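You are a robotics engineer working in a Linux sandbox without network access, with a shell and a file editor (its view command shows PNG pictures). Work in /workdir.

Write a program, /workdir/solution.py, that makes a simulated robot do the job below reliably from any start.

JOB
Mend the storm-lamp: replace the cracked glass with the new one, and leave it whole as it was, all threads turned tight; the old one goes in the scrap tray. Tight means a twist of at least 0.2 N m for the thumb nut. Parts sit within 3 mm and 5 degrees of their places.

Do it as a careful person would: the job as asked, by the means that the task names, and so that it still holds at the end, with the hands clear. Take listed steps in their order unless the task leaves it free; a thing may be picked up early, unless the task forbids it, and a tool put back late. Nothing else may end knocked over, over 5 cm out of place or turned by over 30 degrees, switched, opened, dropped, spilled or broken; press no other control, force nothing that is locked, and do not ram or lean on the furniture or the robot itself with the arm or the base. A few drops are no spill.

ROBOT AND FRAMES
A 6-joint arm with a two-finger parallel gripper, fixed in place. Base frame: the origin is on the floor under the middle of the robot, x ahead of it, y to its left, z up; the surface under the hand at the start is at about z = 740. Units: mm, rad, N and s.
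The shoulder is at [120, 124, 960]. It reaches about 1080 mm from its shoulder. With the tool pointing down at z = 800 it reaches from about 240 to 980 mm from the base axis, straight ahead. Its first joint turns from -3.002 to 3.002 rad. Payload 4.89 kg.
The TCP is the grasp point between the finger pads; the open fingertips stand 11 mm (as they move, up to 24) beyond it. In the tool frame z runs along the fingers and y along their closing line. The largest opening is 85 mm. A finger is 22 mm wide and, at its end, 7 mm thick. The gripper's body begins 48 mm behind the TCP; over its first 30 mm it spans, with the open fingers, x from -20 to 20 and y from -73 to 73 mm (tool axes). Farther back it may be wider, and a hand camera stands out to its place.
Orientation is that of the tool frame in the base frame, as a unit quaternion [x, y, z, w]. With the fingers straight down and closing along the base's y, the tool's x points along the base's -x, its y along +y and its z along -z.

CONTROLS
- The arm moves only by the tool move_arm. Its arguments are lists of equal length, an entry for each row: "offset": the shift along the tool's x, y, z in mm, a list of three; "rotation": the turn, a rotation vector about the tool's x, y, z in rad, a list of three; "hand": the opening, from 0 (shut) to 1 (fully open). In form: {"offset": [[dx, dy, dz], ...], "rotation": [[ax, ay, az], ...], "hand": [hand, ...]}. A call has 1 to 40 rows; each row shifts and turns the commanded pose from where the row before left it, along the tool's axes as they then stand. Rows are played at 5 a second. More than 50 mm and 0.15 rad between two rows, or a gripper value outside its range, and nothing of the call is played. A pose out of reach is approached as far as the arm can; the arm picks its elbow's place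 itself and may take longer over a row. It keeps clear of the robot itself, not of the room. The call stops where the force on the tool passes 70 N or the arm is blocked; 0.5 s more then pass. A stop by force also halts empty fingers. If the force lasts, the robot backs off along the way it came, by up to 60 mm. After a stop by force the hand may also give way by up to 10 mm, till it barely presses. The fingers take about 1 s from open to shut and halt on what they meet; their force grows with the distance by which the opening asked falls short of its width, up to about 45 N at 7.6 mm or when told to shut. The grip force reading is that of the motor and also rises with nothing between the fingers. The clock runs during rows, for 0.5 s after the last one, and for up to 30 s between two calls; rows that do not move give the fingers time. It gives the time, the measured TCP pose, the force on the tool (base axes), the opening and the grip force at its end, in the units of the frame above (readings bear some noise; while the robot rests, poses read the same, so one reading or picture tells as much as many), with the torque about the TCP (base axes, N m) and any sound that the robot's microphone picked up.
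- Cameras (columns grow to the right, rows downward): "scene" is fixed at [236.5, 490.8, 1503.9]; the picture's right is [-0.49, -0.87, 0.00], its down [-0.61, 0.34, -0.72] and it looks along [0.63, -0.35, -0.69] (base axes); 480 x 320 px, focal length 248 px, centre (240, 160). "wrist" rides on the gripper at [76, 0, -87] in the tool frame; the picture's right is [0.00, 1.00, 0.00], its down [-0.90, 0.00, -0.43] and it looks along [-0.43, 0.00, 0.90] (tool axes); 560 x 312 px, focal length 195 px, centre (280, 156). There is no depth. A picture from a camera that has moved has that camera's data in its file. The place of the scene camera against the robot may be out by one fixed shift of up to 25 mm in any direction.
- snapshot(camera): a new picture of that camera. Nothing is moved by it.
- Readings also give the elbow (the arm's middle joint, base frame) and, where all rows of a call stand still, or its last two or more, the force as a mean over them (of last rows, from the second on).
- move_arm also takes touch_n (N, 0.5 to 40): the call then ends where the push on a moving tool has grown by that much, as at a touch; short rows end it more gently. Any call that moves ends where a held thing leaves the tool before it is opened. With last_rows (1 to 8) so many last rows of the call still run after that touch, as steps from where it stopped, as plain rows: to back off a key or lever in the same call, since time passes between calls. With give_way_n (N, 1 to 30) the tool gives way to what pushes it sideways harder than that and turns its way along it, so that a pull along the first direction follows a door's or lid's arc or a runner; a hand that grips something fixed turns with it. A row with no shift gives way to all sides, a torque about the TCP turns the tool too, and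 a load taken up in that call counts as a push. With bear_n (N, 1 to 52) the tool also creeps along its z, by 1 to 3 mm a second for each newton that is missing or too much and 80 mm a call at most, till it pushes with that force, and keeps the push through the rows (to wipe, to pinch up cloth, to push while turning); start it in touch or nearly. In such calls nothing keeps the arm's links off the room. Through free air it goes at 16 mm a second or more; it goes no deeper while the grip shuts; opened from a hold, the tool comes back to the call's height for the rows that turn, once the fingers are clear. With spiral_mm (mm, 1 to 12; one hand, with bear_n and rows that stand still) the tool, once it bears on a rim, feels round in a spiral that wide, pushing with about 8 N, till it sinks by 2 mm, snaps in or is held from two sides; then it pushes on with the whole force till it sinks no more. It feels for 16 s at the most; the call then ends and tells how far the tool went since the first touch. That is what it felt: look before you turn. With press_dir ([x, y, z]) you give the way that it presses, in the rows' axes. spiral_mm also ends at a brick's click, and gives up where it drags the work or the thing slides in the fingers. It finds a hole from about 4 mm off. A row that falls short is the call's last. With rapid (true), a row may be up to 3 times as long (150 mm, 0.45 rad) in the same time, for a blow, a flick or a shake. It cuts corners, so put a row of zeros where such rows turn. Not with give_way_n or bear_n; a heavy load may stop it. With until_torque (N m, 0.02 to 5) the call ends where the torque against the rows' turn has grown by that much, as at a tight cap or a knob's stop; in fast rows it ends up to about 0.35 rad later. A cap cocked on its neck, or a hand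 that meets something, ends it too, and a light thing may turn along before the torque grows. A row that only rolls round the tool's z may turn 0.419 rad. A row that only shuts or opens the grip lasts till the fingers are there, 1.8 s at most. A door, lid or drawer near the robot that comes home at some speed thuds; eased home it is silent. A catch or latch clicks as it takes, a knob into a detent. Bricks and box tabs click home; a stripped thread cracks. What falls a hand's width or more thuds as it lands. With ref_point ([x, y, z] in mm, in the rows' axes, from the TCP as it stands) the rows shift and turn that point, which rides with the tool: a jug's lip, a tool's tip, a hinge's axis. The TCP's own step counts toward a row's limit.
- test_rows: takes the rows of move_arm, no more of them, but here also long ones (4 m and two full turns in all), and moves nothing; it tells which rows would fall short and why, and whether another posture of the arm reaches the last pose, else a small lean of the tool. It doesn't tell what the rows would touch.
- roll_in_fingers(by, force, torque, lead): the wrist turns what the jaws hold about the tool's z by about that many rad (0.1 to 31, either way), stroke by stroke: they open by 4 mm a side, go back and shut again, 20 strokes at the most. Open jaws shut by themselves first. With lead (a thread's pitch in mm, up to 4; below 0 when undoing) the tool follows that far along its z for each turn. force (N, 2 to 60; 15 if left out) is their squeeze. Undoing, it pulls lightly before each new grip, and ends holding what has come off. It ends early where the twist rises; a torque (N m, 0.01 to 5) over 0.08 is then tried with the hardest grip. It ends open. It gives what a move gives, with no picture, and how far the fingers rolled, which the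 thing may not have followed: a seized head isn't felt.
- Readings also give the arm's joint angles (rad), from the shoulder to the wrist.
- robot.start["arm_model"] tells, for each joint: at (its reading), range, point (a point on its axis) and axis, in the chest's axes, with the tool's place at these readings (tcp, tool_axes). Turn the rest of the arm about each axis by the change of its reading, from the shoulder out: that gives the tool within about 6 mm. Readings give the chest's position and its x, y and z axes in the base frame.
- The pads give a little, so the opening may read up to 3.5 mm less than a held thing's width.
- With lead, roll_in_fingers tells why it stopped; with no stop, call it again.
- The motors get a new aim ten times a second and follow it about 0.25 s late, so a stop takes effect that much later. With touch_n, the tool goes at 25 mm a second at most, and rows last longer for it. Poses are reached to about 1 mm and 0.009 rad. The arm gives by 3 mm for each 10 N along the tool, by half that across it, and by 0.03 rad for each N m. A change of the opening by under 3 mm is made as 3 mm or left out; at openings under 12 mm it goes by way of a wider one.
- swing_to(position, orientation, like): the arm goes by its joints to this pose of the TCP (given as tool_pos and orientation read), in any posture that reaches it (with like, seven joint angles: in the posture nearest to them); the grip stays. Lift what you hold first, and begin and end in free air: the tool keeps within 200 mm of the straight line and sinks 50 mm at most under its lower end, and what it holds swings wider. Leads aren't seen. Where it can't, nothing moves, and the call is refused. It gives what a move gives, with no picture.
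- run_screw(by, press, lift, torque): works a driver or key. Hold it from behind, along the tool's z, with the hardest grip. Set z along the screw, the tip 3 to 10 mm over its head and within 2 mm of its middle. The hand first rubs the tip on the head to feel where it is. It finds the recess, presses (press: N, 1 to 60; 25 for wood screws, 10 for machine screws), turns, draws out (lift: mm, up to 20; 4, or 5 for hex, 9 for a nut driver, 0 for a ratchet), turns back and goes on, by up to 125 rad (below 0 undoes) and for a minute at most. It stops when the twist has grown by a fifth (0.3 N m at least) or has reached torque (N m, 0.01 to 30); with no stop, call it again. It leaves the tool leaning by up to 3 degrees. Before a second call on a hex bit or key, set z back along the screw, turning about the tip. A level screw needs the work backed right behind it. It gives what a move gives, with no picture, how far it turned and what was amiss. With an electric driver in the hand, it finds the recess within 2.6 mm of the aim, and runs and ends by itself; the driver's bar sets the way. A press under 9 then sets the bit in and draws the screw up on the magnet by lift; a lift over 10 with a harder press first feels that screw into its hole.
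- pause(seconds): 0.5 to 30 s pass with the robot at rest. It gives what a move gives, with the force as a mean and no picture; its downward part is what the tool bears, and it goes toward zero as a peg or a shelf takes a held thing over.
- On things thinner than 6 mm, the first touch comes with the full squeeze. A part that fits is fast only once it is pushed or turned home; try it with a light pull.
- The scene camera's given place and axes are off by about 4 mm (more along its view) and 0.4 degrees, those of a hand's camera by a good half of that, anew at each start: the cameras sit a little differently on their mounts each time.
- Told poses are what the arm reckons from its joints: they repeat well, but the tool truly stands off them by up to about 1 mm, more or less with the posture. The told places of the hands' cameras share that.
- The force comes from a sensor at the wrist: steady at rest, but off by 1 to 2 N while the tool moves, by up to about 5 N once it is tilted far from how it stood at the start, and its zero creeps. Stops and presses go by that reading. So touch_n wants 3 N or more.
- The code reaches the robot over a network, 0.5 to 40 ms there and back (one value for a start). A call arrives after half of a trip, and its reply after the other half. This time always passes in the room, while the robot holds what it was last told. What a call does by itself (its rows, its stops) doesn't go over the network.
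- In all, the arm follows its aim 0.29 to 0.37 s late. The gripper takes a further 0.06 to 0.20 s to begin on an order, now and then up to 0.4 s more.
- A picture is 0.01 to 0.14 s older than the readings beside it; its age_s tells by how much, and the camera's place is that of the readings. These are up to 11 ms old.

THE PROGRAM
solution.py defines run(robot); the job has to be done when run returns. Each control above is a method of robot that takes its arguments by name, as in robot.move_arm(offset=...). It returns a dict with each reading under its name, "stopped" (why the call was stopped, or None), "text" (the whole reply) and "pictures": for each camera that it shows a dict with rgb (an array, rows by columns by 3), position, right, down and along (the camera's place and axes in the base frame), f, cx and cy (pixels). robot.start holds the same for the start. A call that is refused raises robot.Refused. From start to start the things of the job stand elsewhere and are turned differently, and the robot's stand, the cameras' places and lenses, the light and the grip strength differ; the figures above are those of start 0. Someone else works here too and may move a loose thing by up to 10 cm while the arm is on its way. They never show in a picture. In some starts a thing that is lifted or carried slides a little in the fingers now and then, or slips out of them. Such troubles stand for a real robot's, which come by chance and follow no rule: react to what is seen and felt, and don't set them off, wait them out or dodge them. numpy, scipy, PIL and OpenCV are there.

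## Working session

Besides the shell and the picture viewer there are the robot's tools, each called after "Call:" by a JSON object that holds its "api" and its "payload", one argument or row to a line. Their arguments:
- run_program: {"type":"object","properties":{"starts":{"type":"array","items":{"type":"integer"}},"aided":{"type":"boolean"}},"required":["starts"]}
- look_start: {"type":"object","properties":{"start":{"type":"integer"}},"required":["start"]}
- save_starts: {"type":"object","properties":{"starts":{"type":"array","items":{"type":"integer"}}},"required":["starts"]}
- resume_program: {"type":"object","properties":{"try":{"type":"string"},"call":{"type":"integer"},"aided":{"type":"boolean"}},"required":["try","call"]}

Start 0 reads:
clock: 0.0
tool_pos: [553.0, -89.9, 1072.4]
orientation: [-0.001, 1.0, 0.0, 0.0]
ft_force: [0.0, 0.0, 0.0]
wrist_torque: [0.0, 0.0, 0.0]
opening: 85.2
grip_force: 0.0
joint angles: [-0.45, -0.005, 0.0, 1.758, 1.751, 1.571, -0.452]
elbow: [60.9, 7.1, 1384.9]
chest position: [-0.0, 0.1, 960.1]
chest axes: [[1.0, 0.0004, 0.0], [-0.0004, 1.0, 0.0], [0.0, 0.0, 1.0]]
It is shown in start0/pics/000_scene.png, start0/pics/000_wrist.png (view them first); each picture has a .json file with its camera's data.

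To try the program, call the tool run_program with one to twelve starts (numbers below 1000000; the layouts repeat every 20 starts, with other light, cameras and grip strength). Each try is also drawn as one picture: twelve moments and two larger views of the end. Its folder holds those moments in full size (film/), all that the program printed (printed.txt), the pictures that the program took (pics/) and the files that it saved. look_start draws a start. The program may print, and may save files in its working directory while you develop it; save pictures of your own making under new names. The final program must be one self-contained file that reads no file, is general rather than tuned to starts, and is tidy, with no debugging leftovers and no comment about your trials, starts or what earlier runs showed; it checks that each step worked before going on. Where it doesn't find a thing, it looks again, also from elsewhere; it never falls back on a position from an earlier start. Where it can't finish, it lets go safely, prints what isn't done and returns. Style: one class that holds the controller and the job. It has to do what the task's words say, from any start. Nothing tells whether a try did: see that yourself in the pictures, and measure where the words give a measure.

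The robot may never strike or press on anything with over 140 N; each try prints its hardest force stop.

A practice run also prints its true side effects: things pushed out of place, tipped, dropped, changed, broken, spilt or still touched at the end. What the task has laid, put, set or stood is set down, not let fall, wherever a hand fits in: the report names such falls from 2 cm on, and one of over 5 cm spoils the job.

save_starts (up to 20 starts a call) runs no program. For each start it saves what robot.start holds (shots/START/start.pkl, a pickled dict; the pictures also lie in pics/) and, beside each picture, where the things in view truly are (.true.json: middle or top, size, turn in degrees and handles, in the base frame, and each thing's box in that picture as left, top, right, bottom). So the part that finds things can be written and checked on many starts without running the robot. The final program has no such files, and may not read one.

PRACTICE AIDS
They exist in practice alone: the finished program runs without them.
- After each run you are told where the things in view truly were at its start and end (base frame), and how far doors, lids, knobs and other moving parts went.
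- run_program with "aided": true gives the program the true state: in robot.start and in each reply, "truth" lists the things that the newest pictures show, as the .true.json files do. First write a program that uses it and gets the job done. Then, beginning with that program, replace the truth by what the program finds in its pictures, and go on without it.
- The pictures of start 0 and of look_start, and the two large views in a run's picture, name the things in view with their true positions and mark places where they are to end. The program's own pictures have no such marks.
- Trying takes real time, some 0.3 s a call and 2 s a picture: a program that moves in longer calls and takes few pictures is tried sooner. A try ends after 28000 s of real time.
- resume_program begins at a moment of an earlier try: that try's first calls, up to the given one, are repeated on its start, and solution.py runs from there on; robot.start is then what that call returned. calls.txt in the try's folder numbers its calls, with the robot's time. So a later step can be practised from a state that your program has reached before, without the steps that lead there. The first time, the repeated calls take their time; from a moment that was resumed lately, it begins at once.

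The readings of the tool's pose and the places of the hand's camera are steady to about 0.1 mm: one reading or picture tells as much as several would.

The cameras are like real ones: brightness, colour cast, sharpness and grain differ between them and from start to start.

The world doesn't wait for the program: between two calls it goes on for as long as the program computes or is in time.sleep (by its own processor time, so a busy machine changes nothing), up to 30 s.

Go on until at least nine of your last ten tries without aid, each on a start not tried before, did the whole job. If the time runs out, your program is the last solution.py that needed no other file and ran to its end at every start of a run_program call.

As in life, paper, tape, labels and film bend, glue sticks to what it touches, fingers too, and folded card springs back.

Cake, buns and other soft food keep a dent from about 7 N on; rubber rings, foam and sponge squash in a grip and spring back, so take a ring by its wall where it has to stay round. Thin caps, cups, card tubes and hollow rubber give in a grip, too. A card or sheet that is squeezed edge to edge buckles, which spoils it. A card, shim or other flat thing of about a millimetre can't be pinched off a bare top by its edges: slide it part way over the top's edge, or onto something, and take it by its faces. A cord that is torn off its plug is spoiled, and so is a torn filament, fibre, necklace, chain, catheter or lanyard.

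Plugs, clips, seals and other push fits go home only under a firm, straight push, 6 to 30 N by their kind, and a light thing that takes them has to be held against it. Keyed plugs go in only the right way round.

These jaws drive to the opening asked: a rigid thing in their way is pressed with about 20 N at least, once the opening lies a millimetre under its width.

```bash
cd /workdir; ls -laR . | head -50; cat start0/pics/*.json; nproc; free -g; python3 -V; pip list 2>/dev/null
```

```text
.:
total 16
drwxr-xr-x  4 agent agent 4096 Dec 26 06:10 .
drwxr-xr-x 22 root  root  4096 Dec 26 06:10 ..
drwxr-xr-x  2 agent agent 4096 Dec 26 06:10 pics
drwxr-xr-x  3 agent agent 4096 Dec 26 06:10 start0

./pics:
total 8
drwxr-xr-x 2 agent agent 4096 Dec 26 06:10 .
drwxr-xr-x 4 agent agent 4096 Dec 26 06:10 ..

./start0:
total 12
drwxr-xr-x 3 agent agent 4096 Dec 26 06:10 .
drwxr-xr-x 4 agent agent 4096 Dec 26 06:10 ..
drwxr-xr-x 2 agent agent 4096 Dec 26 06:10 pics

./start0/pics:
total 532
drwxr-xr-x 2 agent agent   4096 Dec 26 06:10 .
drwxr-xr-x 3 agent agent   4096 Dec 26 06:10 ..
-rw-r--r-- 1 agent agent    197 Jan  1  1970 000_scene.json
-rw-r--r-- 1 agent agent 279881 Jan  1  1970 000_scene.png
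-rw-r--r-- 1 agent agent    192 Jan  1  1970 000_wrist.json
-rw-r--r-- 1 agent agent 243924 Jan  1  1970 000_wrist.png
{"position": [236.5, 490.8, 1503.9], "right": [-0.4856, -0.8742, 0.0], "down": [-0.6059, 0.3366, -0.7208], "along": [0.6301, -0.3501, -0.6932], "f": 248.5, "cx": 240.0, "cy": 160.0, "age_s": 0.035}{"position": [477.5, -90.1, 1160.2], "right": [-0.0016, 1.0, -0.001], "down": [0.903, 0.0019, 0.4297], "along": [0.4297, -0.0003, -0.903], "f": 195.1, "cx": 280.0, "cy": 156.0, "age_s": 0.038}2
               total        used        free      shared  buff/cache   available
Mem:               3           0           3           0           0           3
Swap:              0           0           0
Python 3.13.15
```

View /workdir/start0/pics/000_scene.png

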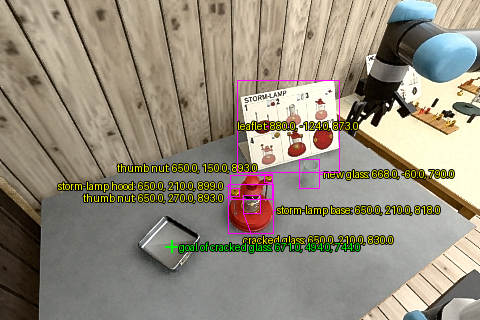

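View /workdir/start0/pics/000_wrist.png

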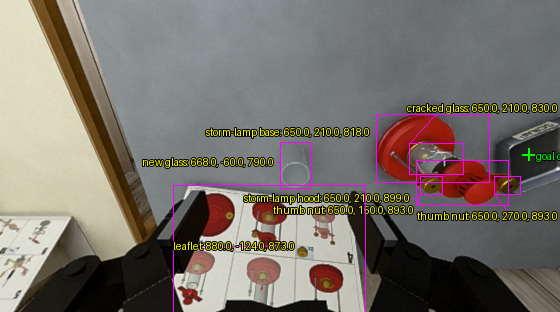

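Call:
{"api": "save_starts", "payload": {
  "starts": [0,1,2,3,4,5,6,7,8,9,10,11,12,13,14,15,16,17,18,19]
}}

```text
shots/0: start.pkl, pics/000_scene.true.json, pics/000_wrist.true.json
shots/1: start.pkl, pics/000_scene.true.json, pics/000_wrist.true.json
shots/2: start.pkl, pics/000_scene.true.json, pics/000_wrist.true.json
shots/3: start.pkl, pics/000_scene.true.json, pics/000_wrist.true.json
shots/4: start.pkl, pics/000_scene.true.json, pics/000_wrist.true.json
shots/5: start.pkl, pics/000_scene.true.json, pics/000_wrist.true.json
shots/6: start.pkl, pics/000_scene.true.json, pics/000_wrist.true.json
shots/7: start.pkl, pics/000_scene.true.json, pics/000_wrist.true.json
shots/8: start.pkl, pics/000_scene.true.json, pics/000_wrist.true.json
shots/9: start.pkl, pics/000_scene.true.json, pics/000_wrist.true.json
shots/10: start.pkl, pics/000_scene.true.json, pics/000_wrist.true.json
shots/11: start.pkl, pics/000_scene.true.json, pics/000_wrist.true.json
shots/12: start.pkl, pics/000_scene.true.json, pics/000_wrist.true.json
shots/13: start.pkl, pics/000_scene.true.json, pics/000_wrist.true.json
shots/14: start.pkl, pics/000_scene.true.json, pics/000_wrist.true.json
shots/15: start.pkl, pics/000_scene.true.json, pics/000_wrist.true.json
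shots/16: start.pkl, pics/000_scene.true.json, pics/000_wrist.true.json
shots/17: start.pkl, pics/000_scene.true.json, pics/000_wrist.true.json
shots/18: start.pkl, pics/000_scene.true.json, pics/000_wrist.true.json
shots/19: start.pkl, pics/000_scene.true.json, pics/000_wrist.true.json
```

```bash
cd /workdir; ls -R shots | head -30; cat shots/0/pics/*.true.json; python3 -c "
import pickle
d=pickle.load(open('shots/0/start.pkl','rb'))
for k,v in d.items():
    if k!='pictures': print(k,v)
print(d['pictures'].keys())
import numpy, scipy, cv2, PIL
print(numpy.__version__, scipy.__version__, cv2.__version__, PIL.__version__)
"; python3 -c "import matplotlib"; python3 -c "import numba"; which gcc
```

```text
shots:
0
1
10
11
12
13
14
15
16
17
18
19
2
3
4
5
6
7
8
9

shots/0:
pics
start.pkl

shots/0/pics:
000_scene.json
000_scene.png
000_scene.true.json
{"time_s": 0.0, "things": [{"name": "new glass", "centre": [668.0, -60.0, 790.0], "size": [56.0, 55.0, 100.0], "yaw": -167.0, "tilt": 0, "foot_top_z": [740.0, 840.0], "box": [299, 159, 319, 188]}, {"name": "storm-lamp hood", "centre": [650.0, 210.0, 899.0], "size": [142.0, 72.0, 51.0], "yaw": -90.0, "tilt": 0, "foot_top_z": [873.0, 924.0], "box": [230, 175, 272, 199]}, {"name": "thumb nut", "centre": [650.0, 270.0, 893.0], "size": [27.0, 27.0, 18.0], "yaw": -90.0, "tilt": 0, "foot_top_z": [884.0, 902.0], "box": [230, 188, 239, 196]}, {"name": "thumb nut", "centre": [650.0, 150.0, 893.0], "size": [27.0, 27.0, 18.0], "yaw": -90.0, "tilt": 0, "foot_top_z": [884.0, 902.0], "box": [264, 174, 272, 182]}, {"name": "cracked glass", "centre": [650.0, 210.0, 830.0], "size": [56.0, 55.0, 100.0], "yaw": -90.0, "tilt": 0, "foot_top_z": [780.0, 880.0], "box": [243, 195, 260, 213]}, {"name": "scrap tray", "top": [671.0, 494.0, 744.0], "size":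 [124.0, 144.0], "yaw": -60.0}, {"name": "leaflet", "centre": [880.0, -124.0, 873.0], "size": [420.0, 193.0, 265.0], "yaw": -99.0, "tilt": 0, "foot_top_z": [740.0, 1005.0], "box": [237, 80, 339, 172]}, {"name": "storm-lamp base", "centre": [650.0, 210.0, 818.0], "size": [156.0, 156.0, 156.0], "yaw": -90.0, "tilt": 0, "foot_top_z": [740.0, 896.0], "box": [228, 184, 273, 233]}]}{"time_s": 0.0, "things": [{"name": "new glass", "centre": [668.0, -60.0, 790.0], "size": [56.0, 55.0, 100.0], "yaw": -167.0, "tilt": 0, "foot_top_z": [740.0, 840.0], "box": [280, 142, 310, 188]}, {"name": "storm-lamp hood", "centre": [650.0, 210.0, 899.0], "size": [142.0, 72.0, 51.0], "yaw": -90.0, "tilt": 0, "foot_top_z": [873.0, 924.0], "box": [416, 160, 508, 205]}, {"name": "thumb nut", "centre": [650.0, 270.0, 893.0], "size": [27.0, 27.0, 18.0], "yaw": -90.0, "tilt": 0, "foot_top_z": [884.0, 902.0], "box": [494, 176, 520, 194]}, {"name": "thumb nut", "centre": [650.0, 150.0, 893.0], "size": [27.0, 27.0, 18.0], "yaw": -90.0, "tilt": 0, "foot_top_z": [884.0, 902.0], "box": [420, 176, 442, 194]}, {"name": "cracked glass", "centre": [650.0, 210.0, 830.0], "size": [56.0, 55.0, 100.0], "yaw": -90.0, "tilt": 0, "foot_top_z": [780.0, 880.0], "box": [409, 143, 463, 174]}, {"name": "scrap tray", "top": [671.0, 494.0, 744.0], "size": [124.0, 144.0], "yaw": -60.0}, {"name": "leaflet", "centre": [880.0, -124.0, 873.0], "size": [420.0, 193.0, 265.0], "yaw": -99.0, "tilt": 0, "foot_top_z": [740.0, 1005.0], "box": [173, 185, 365, 312]}, {"name": "storm-lamp base", "centre": [650.0, 210.0, 818.0], "size": [156.0, 156.0, 156.0], "yaw": -90.0, "tilt": 0, "foot_top_z": [740.0, 896.0], "box": [376, 114, 489, 182]}]}stopped None
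text clock: 0.0
tool_pos: [553.0, -89.9, 1072.4]
orientation: [-0.001, 1.0, 0.0, 0.0]
ft_force: [0.0, 0.0, 0.0]
wrist_torque: [0.0, 0.0, 0.0]
opening: 85.2
grip_force: 0.0
joint angles: [-0.45, -0.005, 0.0, 1.758, 1.751, 1.571, -0.452]
elbow: [60.9, 7.1, 1384.9]
chest position: [-0.0, 0.1, 960.1]
chest axes: [[1.0, 0.0004, 0.0], [-0.0004, 1.0, 0.0], [0.0, 0.0, 1.0]]
clock 0.0
tool_pos [553.0, -89.9, 1072.4]
orientation [-0.001, 1.0, 0.0, 0.0]
ft_force [0.0, 0.0, 0.0]
wrist_torque [0.0, 0.0, 0.0]
opening 85.2
grip_force 0.0
joint angles [-0.45, -0.005, 0.0, 1.758, 1.751, 1.571, -0.452]
elbow [60.9, 7.1, 1384.9]
chest position [-0.0, 0.1, 960.1]
chest axes [[1.0, 0.0004, 0.0], [-0.0004, 1.0, 0.0], [0.0, 0.0, 1.0]]
arm_model {'at': [-0.45099, -0.00593, 0.0, 1.7572, 1.75091, 1.57132, -0.45204], 'range': [[-2.96706, 2.96706], [-1.65806, 1.95477], [0.0, 0.0], [0.03491, 2.86234], [-1.15192, 4.76475], [-2.96706, 2.96706], [-3.05433, 3.05433]], 'point': [[60.0, 0.0, 0.0], [120.1, 124.2, 0.0], [120.1, 124.2, 0.0], [60.8, 7.4, 425.0], [407.9, -160.7, 354.6], [463.2, -46.4, 354.6], [553.2, -90.0, 254.6]], 'axis': [[0.0, 0.0, 1.0], [0.4359, 0.9, 0.0], [0.0, 0.0, 0.0], [0.4359, 0.9, 0.0], [-0.4359, -0.9, 0.0], [-0.9, 0.4359, 0.0004], [-0.0006, -0.0003, -1.0]], 'slides': [False, False, False, False, False, False, False], 'tcp': [553.1, -90.0, 112.5], 'tool_axes': [[-1.0, -0.001, 0.0006], [-0.001, 1.0, -0.0003], [-0.0006, -0.0003, -1.0]]}
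dict_keys(['scene', 'wrist'])
2.3.5 1.16.1 4.12.0 12.3.0Traceback (most recent call last):
  File "<string>", line 1, in <module>
    import matplotlib
ModuleNotFoundError: No module named 'matplotlib'
Traceback (most recent call last):
  File "<string>", line 1, in <module>
    import numba
ModuleNotFoundError: No module named 'numba'
which: no gcc in (/usr/local/sbin:/usr/local/bin:/usr/sbin:/usr/bin:/sbin:/bin)
```

```bash
cd /workdir; python3 -c "
import pickle, json
for s in range(20):
    d=pickle.load(open(f'shots/{s}/start.pkl','rb'))
    print(s, d['tool_pos'], d['orientation'], d['joint angles'], d['chest position'], d['pictures']['scene']['position'], d['pictures']['scene']['f'], d['pictures']['wrist']['f'],d['pictures']['scene']['rgb'].shape,d['pictures']['wrist']['rgb'].shape)
    seen={}
    for c in ['scene','wrist']:
        for t in json.load(open(f'shots/{s}/pics/000_{c}.true.json'))['things']:
            seen[(t['name'],tuple(t.get('centre',t.get('top'))))]=t
    for k,t in sorted(seen.items()):
        print('    ',k[0],k[1],t['size'],t['yaw'],t.get('foot_top_z'))
"
python3 -c "
from PIL import Image
import pickle
for c in ['scene','wrist']:
  for h in range(2):
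    ims=[Image.fromarray(pickle.load(open(f'shots/{s}/start.pkl','rb'))['pictures'][c]['rgb']) for s in range(h*10,h*10+10)]
    w,hh=ims[0].size
    M=Image.new('RGB',(w*3,hh*4))
    for i,im in enumerate(ims): M.paste(im,((i%3)*w,(i//3)*hh))
    M.save(f'pics/m_{c}{h}.png')
"
```

```text
0 [553.0, -89.9, 1072.4] [-0.001, 1.0, 0.0, 0.0] [-0.45, -0.005, 0.0, 1.758, 1.751, 1.571, -0.452] [-0.0, 0.1, 960.1] [ 236.5  490.8 1503.9] 248.5 195.1 (320, 480, 3) (312, 560, 3)
     cracked glass (650.0, 210.0, 830.0) [56.0, 55.0, 100.0] -90.0 [780.0, 880.0]
     leaflet (880.0, -124.0, 873.0) [420.0, 193.0, 265.0] -99.0 [740.0, 1005.0]
     new glass (668.0, -60.0, 790.0) [56.0, 55.0, 100.0] -167.0 [740.0, 840.0]
     scrap tray (671.0, 494.0, 744.0) [124.0, 144.0] -60.0 None
     storm-lamp base (650.0, 210.0, 818.0) [156.0, 156.0, 156.0] -90.0 [740.0, 896.0]
     storm-lamp hood (650.0, 210.0, 899.0) [142.0, 72.0, 51.0] -90.0 [873.0, 924.0]
     thumb nut (650.0, 150.0, 893.0) [27.0, 27.0, 18.0] -90.0 [884.0, 902.0]
     thumb nut (650.0, 270.0, 893.0) [27.0, 27.0, 18.0] -90.0 [884.0, 902.0]
1 [601.2, -66.6, 1062.7] [0.0, 1.0, -0.001, 0.0] [-0.37, 0.105, 0.0, 1.667, 1.773, 1.573, -0.372] [-0.0, 0.1, 959.9] [ 233.8  493.6 1500.7] 212.6 195.1 (320, 480, 3) (312, 560, 3)
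     cracked glass (600.0, 360.0, 830.0) [56.0, 55.0, 100.0] -90.0 [780.0, 880.0]
     leaflet (839.0, 71.0, 873.0) [420.0, 193.0, 265.0] -97.0 [740.0, 1005.0]
     new glass (537.0, 177.0, 790.0) [56.0, 55.0, 100.0] 23.0 [740.0, 840.0]
     scrap tray (552.0, 677.0, 744.0) [124.0, 144.0] -62.0 None
     storm-lamp hood (600.0, 360.0, 899.0) [142.0, 72.0, 51.0] -90.0 [873.0, 924.0]
     thumb nut (600.0, 300.0, 893.0) [27.0, 27.0, 18.0] -90.0 [884.0, 902.0]
     thumb nut (600.0, 420.0, 893.0) [27.0, 27.0, 18.0] -90.0 [884.0, 902.0]
2 [439.2, 298.3, 1153.9] [0.0, 1.0, 0.0, 0.0] [0.386, -0.066, 0.0, 1.607, 1.541, 1.571, 0.384] [0.0, 0.1, 960.0] [  60.6  489.9 1500.3] 224.9 195.1 (320, 480, 3) (312, 560, 3)
     cracked glass (600.0, 210.0, 830.0) [56.0, 55.0, 100.0] -90.0 [780.0, 880.0]
     new glass (618.0, 48.0, 790.0) [56.0, 55.0, 100.0] 118.0 [740.0, 840.0]
     scrap tray (727.0, 485.0, 744.0) [124.0, 144.0] -96.0 None
     storm-lamp base (600.0, 210.0, 818.0) [156.0, 156.0, 156.0] -90.0 [740.0, 896.0]
     storm-lamp hood (600.0, 210.0, 899.0) [142.0, 72.0, 51.0] -90.0 [873.0, 924.0]
     thumb nut (600.0, 150.0, 893.0) [27.0, 27.0, 18.0] -90.0 [884.0, 902.0]
     thumb nut (600.0, 270.0, 893.0) [27.0, 27.0, 18.0] -90.0 [884.0, 902.0]
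3 [550.7, -102.8, 1164.2] [-0.001, 1.0, 0.0, 0.0] [-0.478, -0.019, 0.0, 1.536, 1.517, 1.571, -0.478] [0.1, 0.1, 959.9] [  70.1  491.2 1507.7] 195.9 195.1 (320, 480, 3) (312, 560, 3)
     cracked glass (600.0, 260.0, 830.0) [56.0, 55.0, 100.0] -90.0 [780.0, 880.0]
     new glass (615.0, 102.0, 790.0) [56.0, 55.0, 100.0] -9.0 [740.0, 840.0]
     scrap tray (580.0, 545.0, 744.0) [124.0, 144.0] -60.0 None
     storm-lamp hood (600.0, 260.0, 899.0) [142.0, 72.0, 51.0] -90.0 [873.0, 924.0]
     thumb nut (600.0, 200.0, 893.0) [27.0, 27.0, 18.0] -90.0 [884.0, 902.0]
     thumb nut (600.0, 320.0, 893.0) [27.0, 27.0, 18.0] -90.0 [884.0, 902.0]
4 [464.9, 410.3, 1104.1] [0.0, 1.0, 0.0, 0.0] [0.557, 0.166, 0.0, 1.491, 1.656, 1.571, 0.557] [-0.2, 0.1, 960.0] [  72.4  654.3 1349.1] 188.3 195.1 (320, 480, 3) (312, 560, 3)
     cracked glass (650.0, 260.0, 830.0) [56.0, 55.0, 100.0] -90.0 [780.0, 880.0]
     new glass (592.0, 100.0, 790.0) [56.0, 55.0, 100.0] 125.0 [740.0, 840.0]
     scrap tray (736.0, 554.0, 744.0) [124.0, 144.0] -59.0 None
     storm-lamp base (650.0, 260.0, 818.0) [156.0, 156.0, 156.0] -90.0 [740.0, 896.0]
     storm-lamp hood (650.0, 260.0, 899.0) [142.0, 72.0, 51.0] -90.0 [873.0, 924.0]
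     thumb nut (650.0, 200.0, 893.0) [27.0, 27.0, 18.0] -90.0 [884.0, 902.0]
     thumb nut (650.0, 320.0, 893.0) [27.0, 27.0, 18.0] -90.0 [884.0, 902.0]
5 [609.3, -122.1, 1059.1] [0.0, 1.0, 0.0, 0.0] [-0.459, 0.147, 0.0, 1.627, 1.775, 1.571, -0.459] [0.1, 0.1, 960.0] [ 237.8  495.3 1343.4] 206.9 195.1 (320, 480, 3) (312, 560, 3)
     cracked glass (650.0, 360.0, 830.0) [56.0, 55.0, 100.0] -90.0 [780.0, 880.0]
     leaflet (915.0, 103.0, 873.0) [420.0, 193.0, 265.0] -86.0 [740.0, 1005.0]
     new glass (674.0, 154.0, 790.0) [56.0, 55.0, 100.0] -174.0 [740.0, 840.0]
     scrap tray (632.0, 688.0, 744.0) [124.0, 144.0] -107.0 None
     storm-lamp hood (650.0, 360.0, 899.0) [142.0, 72.0, 51.0] -90.0 [873.0, 924.0]
     thumb nut (650.0, 300.0, 893.0) [27.0, 27.0, 18.0] -90.0 [884.0, 902.0]
     thumb nut (650.0, 420.0, 893.0) [27.0, 27.0, 18.0] -90.0 [884.0, 902.0]
6 [437.0, 348.3, 1064.2] [-0.001, 1.0, 0.0, 0.0] [0.482, 0.026, 0.0, 1.745, 1.773, 1.571, 0.48] [0.0, 0.0, 960.0] [ 240.6  646.6 1346.2] 185.4 195.1 (320, 480, 3) (312, 560, 3)
     cracked glass (650.0, 410.0, 830.0) [56.0, 55.0, 100.0] -90.0 [780.0, 880.0]
     new glass (675.0, 223.0, 790.0) [56.0, 55.0, 100.0] -95.0 [740.0, 840.0]
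     scrap tray (691.0, 599.0, 744.0) [124.0, 144.0] -100.0 None
     storm-lamp base (650.0, 410.0, 818.0) [156.0, 156.0, 156.0] -90.0 [740.0, 896.0]
     storm-lamp hood (650.0, 410.0, 899.0) [142.0, 72.0, 51.0] -90.0 [873.0, 924.0]
     thumb nut (650.0, 350.0, 893.0) [27.0, 27.0, 18.0] -90.0 [884.0, 902.0]
     thumb nut (650.0, 470.0, 893.0) [27.0, 27.0, 18.0] -90.0 [884.0, 902.0]
7 [519.0, 73.0, 1156.5] [-0.001, 1.0, 0.0, 0.0] [-0.134, -0.11, 0.0, 1.639, 1.531, 1.571, -0.136] [0.2, 0.2, 960.0] [ 217.   488.6 1498.6] 183.7 195.1 (320, 480, 3) (312, 560, 3)
     cracked glass (650.0, 260.0, 830.0) [56.0, 55.0, 100.0] -90.0 [780.0, 880.0]
     new glass (599.0, -39.0, 790.0) [56.0, 55.0, 100.0] 11.0 [740.0, 840.0]
     scrap tray (561.0, 457.0, 744.0) [124.0, 144.0] -96.0 None
     storm-lamp hood (650.0, 260.0, 899.0) [142.0, 72.0, 51.0] -90.0 [873.0, 924.0]
     thumb nut (650.0, 200.0, 893.0) [27.0, 27.0, 18.0] -90.0 [884.0, 902.0]
     thumb nut (650.0, 320.0, 893.0) [27.0, 27.0, 18.0] -90.0 [884.0, 902.0]
8 [604.2, 68.8, 1110.4] [0.0, 1.0, 0.0, 0.0] [-0.12, 0.098, 0.0, 1.552, 1.649, 1.571, -0.12] [0.1, 0.1, 959.9] [ 235.5  501.5 1501. ] 207.8 195.1 (320, 480, 3) (312, 560, 3)
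     cracked glass (600.0, 410.0, 830.0) [56.0, 55.0, 100.0] -90.0 [780.0, 880.0]
     leaflet (833.0, 107.0, 873.0) [420.0, 193.0, 265.0] -100.0 [740.0, 1005.0]
     new glass (566.0, 240.0, 790.0) [56.0, 55.0, 100.0] -139.0 [740.0, 840.0]
     scrap tray (560.0, 718.0, 744.0) [124.0, 144.0] -80.0 None
     storm-lamp hood (600.0, 410.0, 899.0) [142.0, 72.0, 51.0] -90.0 [873.0, 924.0]
     thumb nut (600.0, 350.0, 893.0) [27.0, 27.0, 18.0] -90.0 [884.0, 902.0]
     thumb nut (600.0, 470.0, 893.0) [27.0, 27.0, 18.0] -90.0 [884.0, 902.0]
9 [211.6, 479.9, 1110.1] [0.0, 1.0, 0.0, 0.0] [0.995, -0.014, 0.0, 1.669, 1.655, 1.571, 0.995] [-0.0, -0.1, 960.1] [ 394.5  638.9 1338.9] 198.6 195.1 (320, 480, 3) (312, 560, 3)
     cracked glass (650.0, 260.0, 830.0) [56.0, 55.0, 100.0] -90.0 [780.0, 880.0]
     new glass (591.0, 14.0, 790.0) [56.0, 55.0, 100.0] -4.0 [740.0, 840.0]
     scrap tray (799.0, 495.0, 744.0) [124.0, 144.0] -123.0 None
     storm-lamp hood (650.0, 260.0, 899.0) [142.0, 72.0, 51.0] -90.0 [873.0, 924.0]
     thumb nut (650.0, 200.0, 893.0) [27.0, 27.0, 18.0] -90.0 [884.0, 902.0]
     thumb nut (650.0, 320.0, 893.0) [27.0, 27.0, 18.0] -90.0 [884.0, 902.0]
10 [494.6, -180.5, 1122.7] [0.0, 1.0, 0.0, 0.0] [-0.682, -0.096, 0.0, 1.712, 1.618, 1.571, -0.682] [-0.1, 0.1, 960.1] [  73.2  495.2 1510.9] 198.6 195.1 (320, 480, 3) (312, 560, 3)
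     cracked glass (650.0, 260.0, 830.0) [56.0, 55.0, 100.0] -90.0 [780.0, 880.0]
     new glass (613.0, 55.0, 790.0) [56.0, 55.0, 100.0] 123.0 [740.0, 840.0]
     scrap tray (795.0, 556.0, 744.0) [124.0, 144.0] -128.0 None
     storm-lamp hood (650.0, 260.0, 899.0) [142.0, 72.0, 51.0] -90.0 [873.0, 924.0]
     thumb nut (650.0, 200.0, 893.0) [27.0, 27.0, 18.0] -90.0 [884.0, 902.0]
     thumb nut (650.0, 320.0, 893.0) [27.0, 27.0, 18.0] -90.0 [884.0, 902.0]
11 [468.7, -137.7, 1085.1] [0.0, 1.0, 0.0, -0.001] [-0.641, -0.185, 0.0, 1.885, 1.698, 1.573, -0.641] [0.0, -0.1, 959.8] [  69.8  491.3 1507.2] 183.2 195.1 (320, 480, 3) (312, 560, 3)
     cracked glass (600.0, 310.0, 830.0) [56.0, 55.0, 100.0] -90.0 [780.0, 880.0]
     new glass (593.0, 180.0, 790.0) [56.0, 55.0, 100.0] 94.0 [740.0, 840.0]
     scrap tray (721.0, 546.0, 744.0) [124.0, 144.0] -111.0 None
     storm-lamp hood (600.0, 310.0, 899.0) [142.0, 72.0, 51.0] -90.0 [873.0, 924.0]
     thumb nut (600.0, 250.0, 893.0) [27.0, 27.0, 18.0] -90.0 [884.0, 902.0]
     thumb nut (600.0, 370.0, 893.0) [27.0, 27.0, 18.0] -90.0 [884.0, 902.0]
12 [209.4, 393.7, 1162.4] [0.0, 1.0, 0.0, 0.0] [0.885, -0.218, 0.0, 1.712, 1.496, 1.571, 0.885] [0.1, 0.1, 959.9] [ 392.6  639.9 1499. ] 206.3 195.1 (320, 480, 3) (312, 560, 3)
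     cracked glass (600.0, 260.0, 830.0) [56.0, 55.0, 100.0] -90.0 [780.0, 880.0]
     new glass (670.0, -24.0, 790.0) [56.0, 55.0, 100.0] -90.0 [740.0, 840.0]
     scrap tray (535.0, 524.0, 744.0) [124.0, 144.0] -85.0 None
     storm-lamp hood (600.0, 260.0, 899.0) [142.0, 72.0, 51.0] -90.0 [873.0, 924.0]
     thumb nut (600.0, 200.0, 893.0) [27.0, 27.0, 18.0] -90.0 [884.0, 902.0]
     thumb nut (600.0, 320.0, 893.0) [27.0, 27.0, 18.0] -90.0 [884.0, 902.0]
13 [417.9, 249.2, 1107.7] [0.0, 1.0, 0.001, 0.0] [0.295, -0.18, 0.0, 1.824, 1.644, 1.569, 0.295] [0.0, -0.0, 960.1] [  71.3  499.7 1346.8] 194.5 195.1 (320, 480, 3) (312, 560, 3)
     cracked glass (700.0, 260.0, 830.0) [56.0, 55.0, 100.0] -90.0 [780.0, 880.0]
     new glass (760.0, 93.0, 790.0) [56.0, 55.0, 100.0] 126.0 [740.0, 840.0]
     scrap tray (616.0, 489.0, 744.0) [124.0, 144.0] -88.0 None
     storm-lamp base (700.0, 260.0, 818.0) [156.0, 156.0, 156.0] -90.0 [740.0, 896.0]
     storm-lamp hood (700.0, 260.0, 899.0) [142.0, 72.0, 51.0] -90.0 [873.0, 924.0]
     thumb nut (700.0, 200.0, 893.0) [27.0, 27.0, 18.0] -90.0 [884.0, 902.0]
     thumb nut (700.0, 320.0, 893.0) [27.0, 27.0, 18.0] -90.0 [884.0, 902.0]
14 [204.8, 594.0, 1096.8] [-0.001, 1.0, 0.0, 0.0] [1.11, 0.251, 0.0, 1.401, 1.653, 1.571, 1.11] [-0.1, -0.0, 960.2] [ 400.4  640.6 1497.6] 247.8 195.1 (320, 480, 3) (312, 560, 3)
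     cracked glass (650.0, 310.0, 830.0) [56.0, 55.0, 100.0] -90.0 [780.0, 880.0]
     new glass (623.0, 154.0, 790.0) [56.0, 55.0, 100.0] 150.0 [740.0, 840.0]
     scrap tray (642.0, 604.0, 744.0) [124.0, 144.0] -53.0 None
     storm-lamp hood (650.0, 310.0, 899.0) [142.0, 72.0, 51.0] -90.0 [873.0, 924.0]
     thumb nut (650.0, 250.0, 893.0) [27.0, 27.0, 18.0] -90.0 [884.0, 902.0]
     thumb nut (650.0, 370.0, 893.0) [27.0, 27.0, 18.0] -90.0 [884.0, 902.0]
15 [552.6, -96.7, 1087.4] [-0.001, 1.0, 0.0, 0.001] [-0.464, -0.01, 0.0, 1.724, 1.714, 1.571, -0.466] [0.1, 0.0, 960.1] [ 239.   497.3 1344.2] 166.5 195.1 (320, 480, 3) (312, 560, 3)
     cracked glass (650.0, 360.0, 830.0) [56.0, 55.0, 100.0] -90.0 [780.0, 880.0]
     new glass (780.0, 356.0, 790.0) [56.0, 55.0, 100.0] 96.0 [740.0, 840.0]
     scrap tray (619.0, 580.0, 744.0) [124.0, 144.0] -59.0 None
     storm-lamp hood (650.0, 360.0, 899.0) [142.0, 72.0, 51.0] -90.0 [873.0, 924.0]
     thumb nut (650.0, 300.0, 893.0) [27.0, 27.0, 18.0] -90.0 [884.0, 902.0]
     thumb nut (650.0, 420.0, 893.0) [27.0, 27.0, 18.0] -90.0 [884.0, 902.0]
16 [533.6, -88.4, 1147.5] [0.0, 1.0, 0.0, 0.0] [-0.468, -0.068, 0.0, 1.625, 1.555, 1.571, -0.468] [0.2, -0.2, 959.8] [ 236.3  495.7 1502. ] 222.3 195.1 (320, 480, 3) (312, 560, 3)
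     cracked glass (600.0, 310.0, 830.0) [56.0, 55.0, 100.0] -90.0 [780.0, 880.0]
     new glass (576.0, 144.0, 790.0) [56.0, 55.0, 100.0] 80.0 [740.0, 840.0]
     scrap tray (585.0, 603.0, 744.0) [124.0, 144.0] -93.0 None
     storm-lamp hood (600.0, 310.0, 899.0) [142.0, 72.0, 51.0] -90.0 [873.0, 924.0]
     thumb nut (600.0, 250.0, 893.0) [27.0, 27.0, 18.0] -90.0 [884.0, 902.0]
     thumb nut (600.0, 370.0, 893.0) [27.0, 27.0, 18.0] -90.0 [884.0, 902.0]
17 [468.7, 438.4, 1083.6] [0.001, 1.0, 0.0, 0.0] [0.595, 0.227, 0.0, 1.468, 1.693, 1.571, 0.597] [0.1, 0.1, 960.0] [  64.1  508.8 1341.8] 208.8 195.1 (320, 480, 3) (312, 560, 3)
     cracked glass (600.0, 410.0, 830.0) [56.0, 55.0, 100.0] -90.0 [780.0, 880.0]
     new glass (565.0, 222.0, 790.0) [56.0, 55.0, 100.0] -50.0 [740.0, 840.0]
     scrap tray (574.0, 618.0, 744.0) [124.0, 144.0] -121.0 None
     scrap tray (574.0, 618.0, 755.0) [130.0, 150.0, 30.0] -121.0 [740.0, 770.0]
     storm-lamp base (600.0, 410.0, 818.0) [156.0, 156.0, 156.0] -90.0 [740.0, 896.0]
     storm-lamp hood (600.0, 410.0, 899.0) [142.0, 72.0, 51.0] -90.0 [873.0, 924.0]
     thumb nut (600.0, 350.0, 893.0) [27.0, 27.0, 18.0] -90.0 [884.0, 902.0]
     thumb nut (600.0, 470.0, 893.0) [27.0, 27.0, 18.0] -90.0 [884.0, 902.0]
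18 [553.8, 84.1, 1092.8] [0.0, 1.0, 0.0, 0.0] [-0.103, -0.014, 0.0, 1.714, 1.7, 1.571, -0.103] [-0.1, -0.0, 959.9] [  69.1  487.9 1348.7] 228.7 195.1 (320, 480, 3) (312, 560, 3)
     cracked glass (600.0, 210.0, 830.0) [56.0, 55.0, 100.0] -90.0 [780.0, 880.0]
     new glass (628.0, 35.0, 790.0) [56.0, 55.0, 100.0] 142.0 [740.0, 840.0]
     scrap tray (715.0, 525.0, 744.0) [124.0, 144.0] -59.0 None
     storm-lamp base (600.0, 210.0, 818.0) [156.0, 156.0, 156.0] -90.0 [740.0, 896.0]
     storm-lamp hood (600.0, 210.0, 899.0) [142.0, 72.0, 51.0] -90.0 [873.0, 924.0]
     thumb nut (600.0, 150.0, 893.0) [27.0, 27.0, 18.0] -90.0 [884.0, 902.0]
     thumb nut (600.0, 270.0, 893.0) [27.0, 27.0, 18.0] -90.0 [884.0, 902.0]
19 [426.7, -206.4, 1058.4] [-0.002, 1.0, -0.001, -0.001] [-0.836, -0.202, 0.0, 1.967, 1.765, 1.574, -0.838] [-0.0, -0.0, 960.0] [ 406.2  485.5 1501.1] 242.2 195.1 (320, 480, 3) (312, 560, 3)
     cracked glass (600.0, 10.0, 830.0) [56.0, 55.0, 100.0] -90.0 [780.0, 880.0]
     leaflet (798.0, -163.0, 873.0) [420.0, 193.0, 265.0] -91.0 [740.0, 1005.0]
     new glass (533.0, -275.0, 790.0) [56.0, 55.0, 100.0] 96.0 [740.0, 840.0]
     scrap tray (569.0, 264.0, 744.0) [124.0, 144.0] -124.0 None
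     storm-lamp base (600.0, 10.0, 818.0) [156.0, 156.0, 156.0] -90.0 [740.0, 896.0]
     storm-lamp hood (600.0, 10.0, 899.0) [142.0, 72.0, 51.0] -90.0 [873.0, 924.0]
     thumb nut (600.0, -50.0, 893.0) [27.0, 27.0, 18.0] -90.0 [884.0, 902.0]
     thumb nut (600.0, 70.0, 893.0) [27.0, 27.0, 18.0] -90.0 [884.0, 902.0]
```

View /workdir/pics/m_scene0.png

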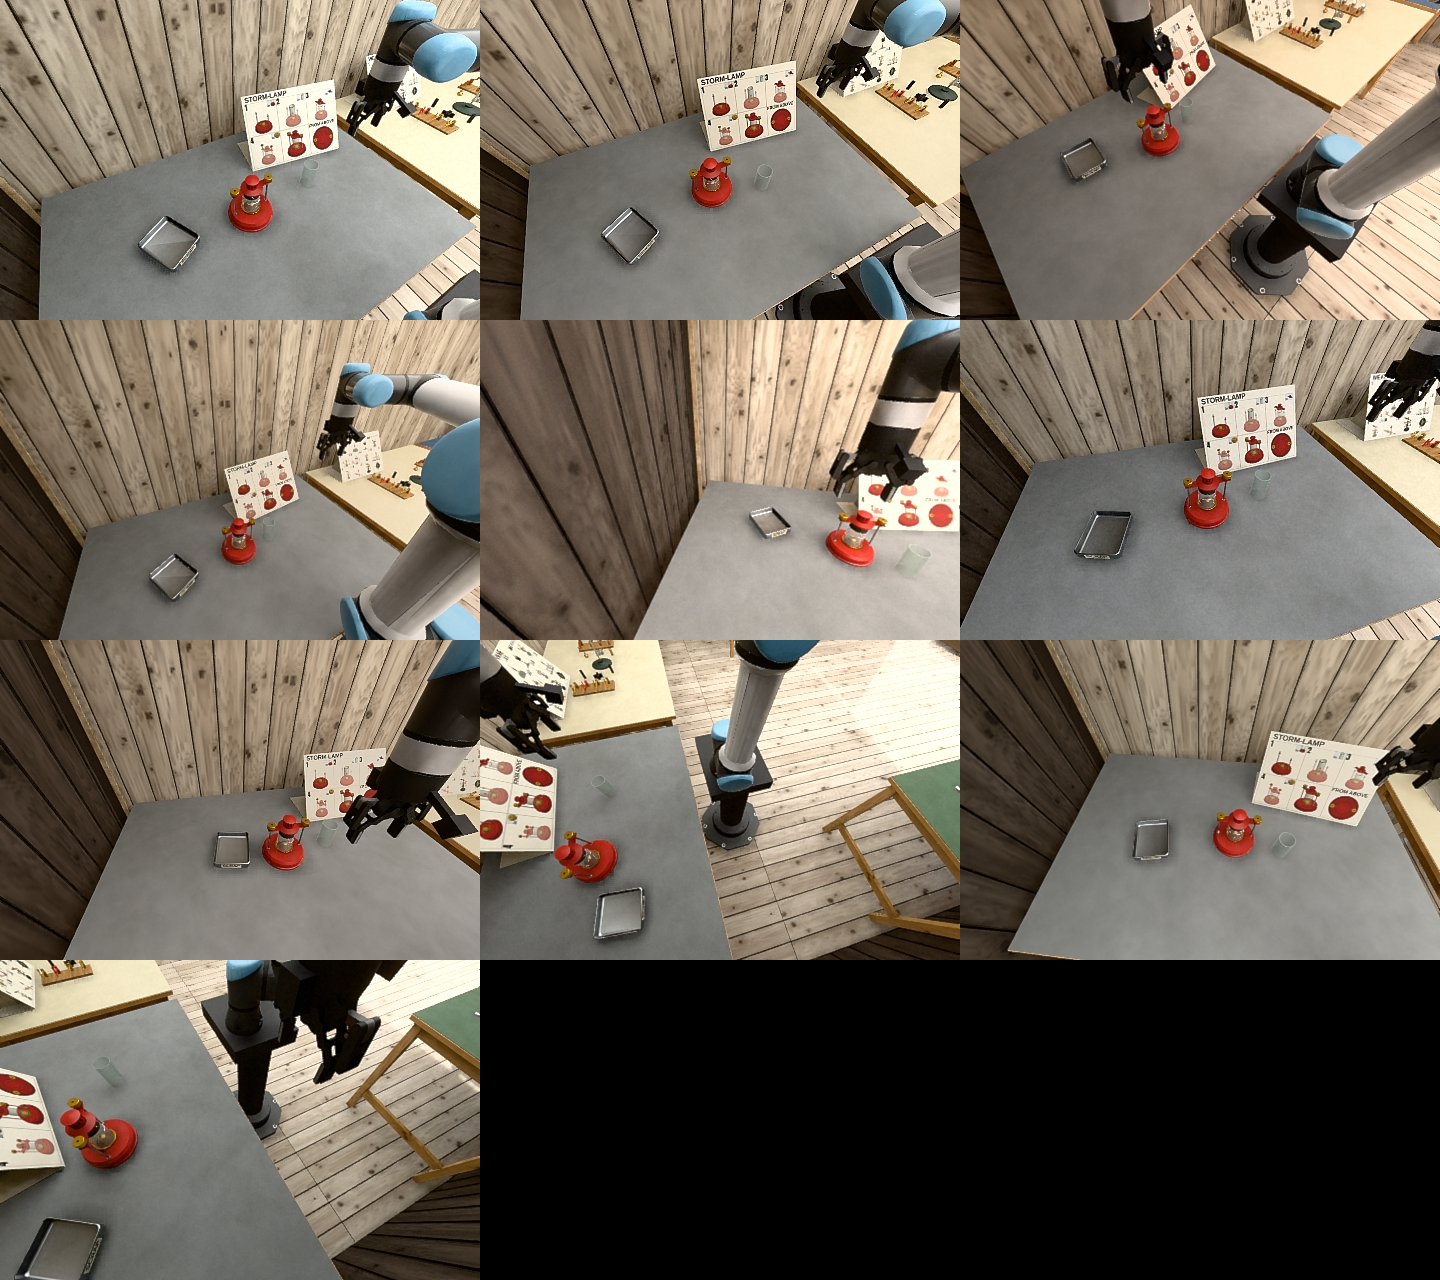

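View /workdir/pics/m_wrist0.png

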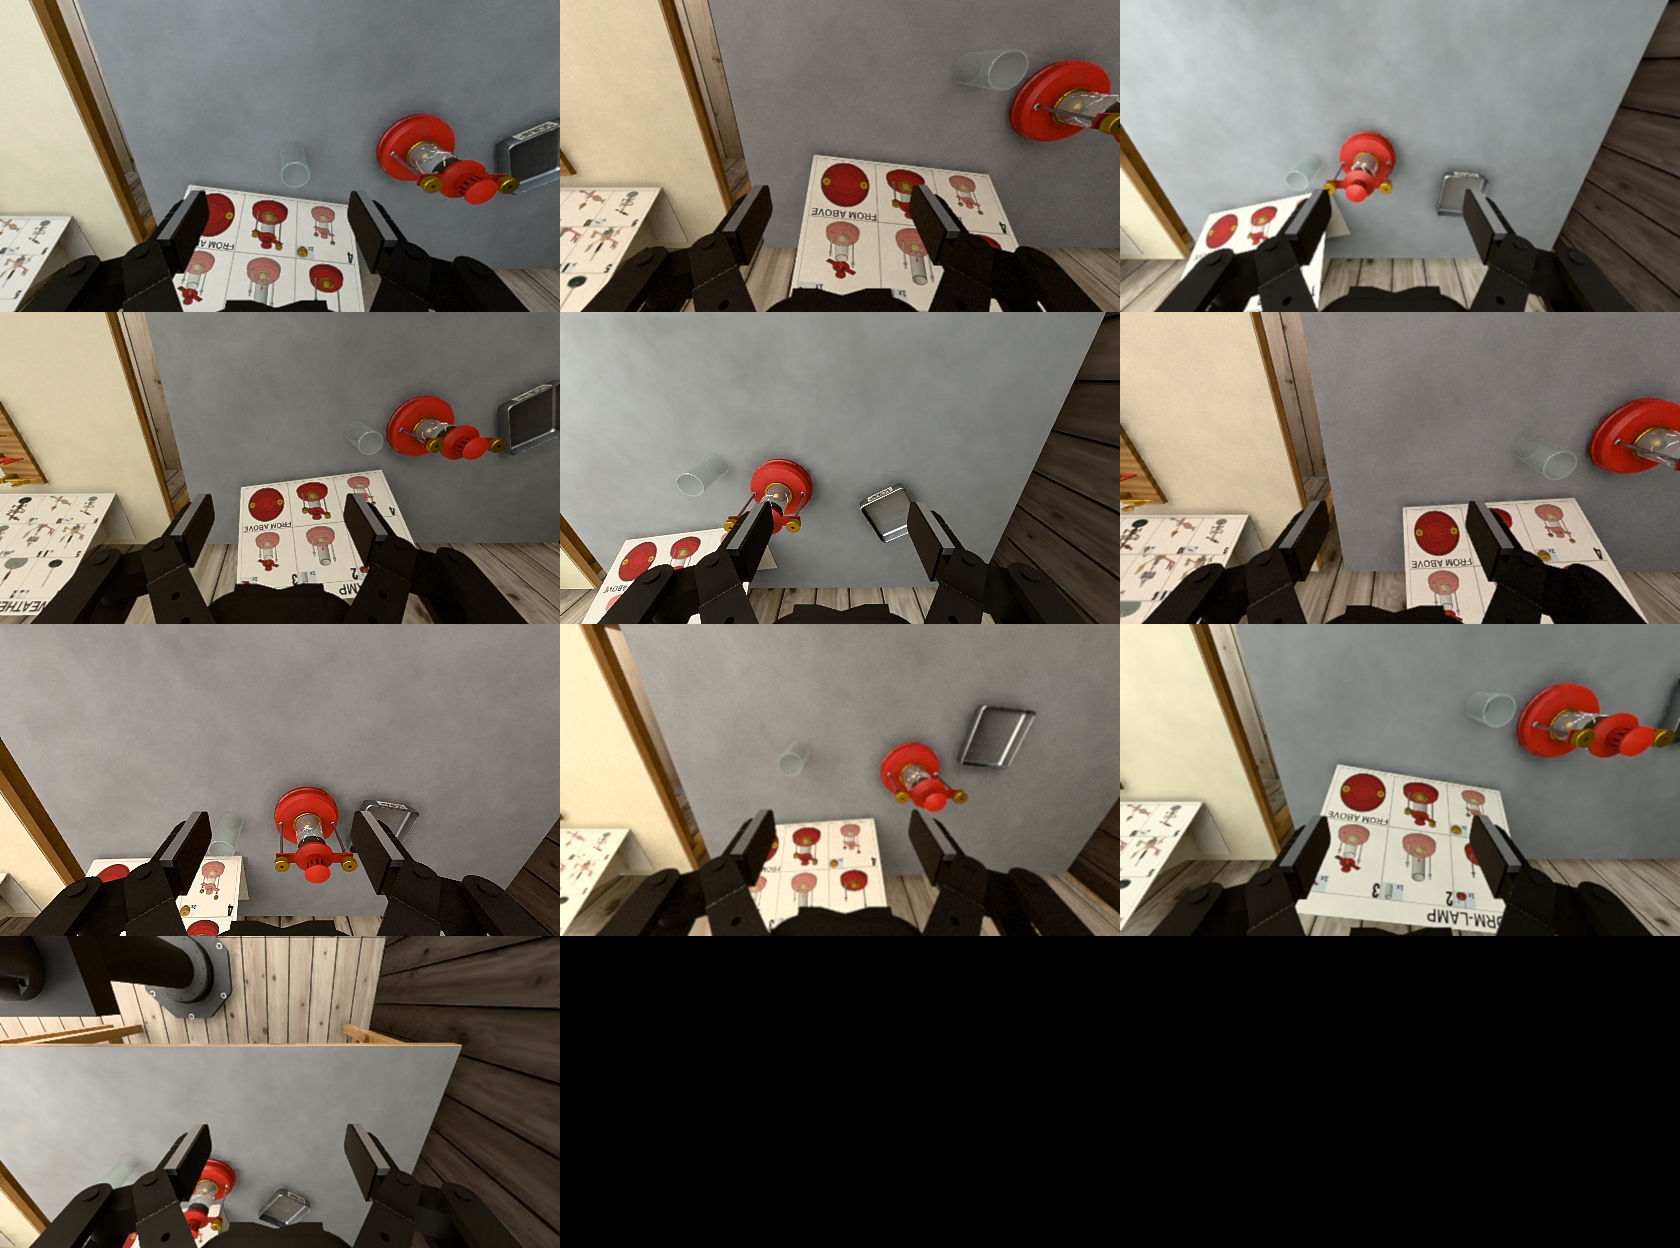

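```bash
cd /workdir; mkdir -p dev; cat > dev/base.py <<'EOF'
import numpy as np, pickle
from scipy.spatial.transform import Rotation as Rot
DOWN = np.array([[-1.,0,0],[0,1,0],[0,0,-1]])
def down(yaw=0., pitch=0.):
    return Rot.from_euler('z', yaw).as_matrix() @ Rot.from_euler('y', pitch).as_matrix() @ DOWN
class Arm:
    def __init__(s, robot):
        s.robot=robot; s.take(robot.start); s.hand=min(1,s.r['opening']/85); s.shots=[]
    def take(s, r):
        s.r=r; s.p=np.array(r['tool_pos'],float); s.R=Rot.from_quat(r['orientation']).as_matrix(); return r
    def rows(s,p,R,step=45,ang=0.14):
        rv=Rot.from_matrix(s.R.T@R).as_rotvec(); d=np.array(p,float)-s.p
        n=int(max(1,np.ceil(np.linalg.norm(d)/step),np.ceil(np.linalg.norm(rv)/ang)))
        off=[];Rk=s.R
        for i in range(n):
            off.append((Rk.T@d/n).tolist()); Rk=Rk@Rot.from_rotvec(rv/n).as_matrix()
        return off,[(rv/n).tolist()]*n
    def go(s,p,R=None,hand=None,step=45,ang=0.14,rest=0,**kw):
        R=s.R if R is None else R
        if hand is not None: s.hand=hand
        off,rot=s.rows(p,R,step,ang)
        off+= [[0,0,0]]*rest; rot+=[[0,0,0]]*rest
        r=s.take(s.robot.move_arm(offset=off,rotation=rot,hand=[s.hand]*len(off),**kw))
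        print('go',np.round(p,1),'->',r['tool_pos'],r['ft_force'],r['wrist_torque'],r['opening'],r['grip_force'],r['stopped'], list(r.get('pictures',{})))
        return r
    def snap(s,cam='wrist'):
        r=s.robot.snapshot(camera=cam); s.shots.append(r); return r['pictures'][cam]
    def view(s,target,dist,yaw,pitch):
        R=down(yaw,pitch)
        cam=np.array(target)-dist*(R@np.array([-0.43,0,0.903]))
        return cam-R@np.array([76,0,-87.]),R
EOF
cat dev/base.py > solution.py; cat >> solution.py <<'EOF'
def run(robot):
    a=Arm(robot)
    print(robot.start.keys()); print(robot.start['truth'])
    L=np.array([650,210,840.])
    r=a.go([520,210,1072],down(),rest=2); print(r['text']); print(r.keys())
    a.snap()
    for yaw,pitch,dist,dz in [(0,0,250,0),(0,-0.5,230,-10),(0,-0.9,220,0),(0.6,-0.9,220,0),(-0.6,-0.8,220,0),(0,0,250,0),(0,0.44,260,0)]:
        p,R=a.view(L+[0,0,dz],dist,yaw,pitch)
        # look so that the lamp is in the upper half, clear of the fingers
        p=p+R@np.array([-35,0,0])
        p=p-R[:,2]*20
        a.go(p,R,rest=2); a.snap()
    a.go([560,0,1072],down())
    p,R=a.view([830,-124,900],300,-0.15,-0.7); a.go(p,R,rest=2); a.snap()
    for dy in (-110,110):
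      for z in (930,830):
        p,R=a.view([830+0.15*dy,-124+dy,z],230,-0.15,-0.7); a.go(p+[0,0,20],R,rest=2); a.snap()
    pickle.dump(a.shots,open('shots.pkl','wb'))
EOF
```

```text
(no output)
```

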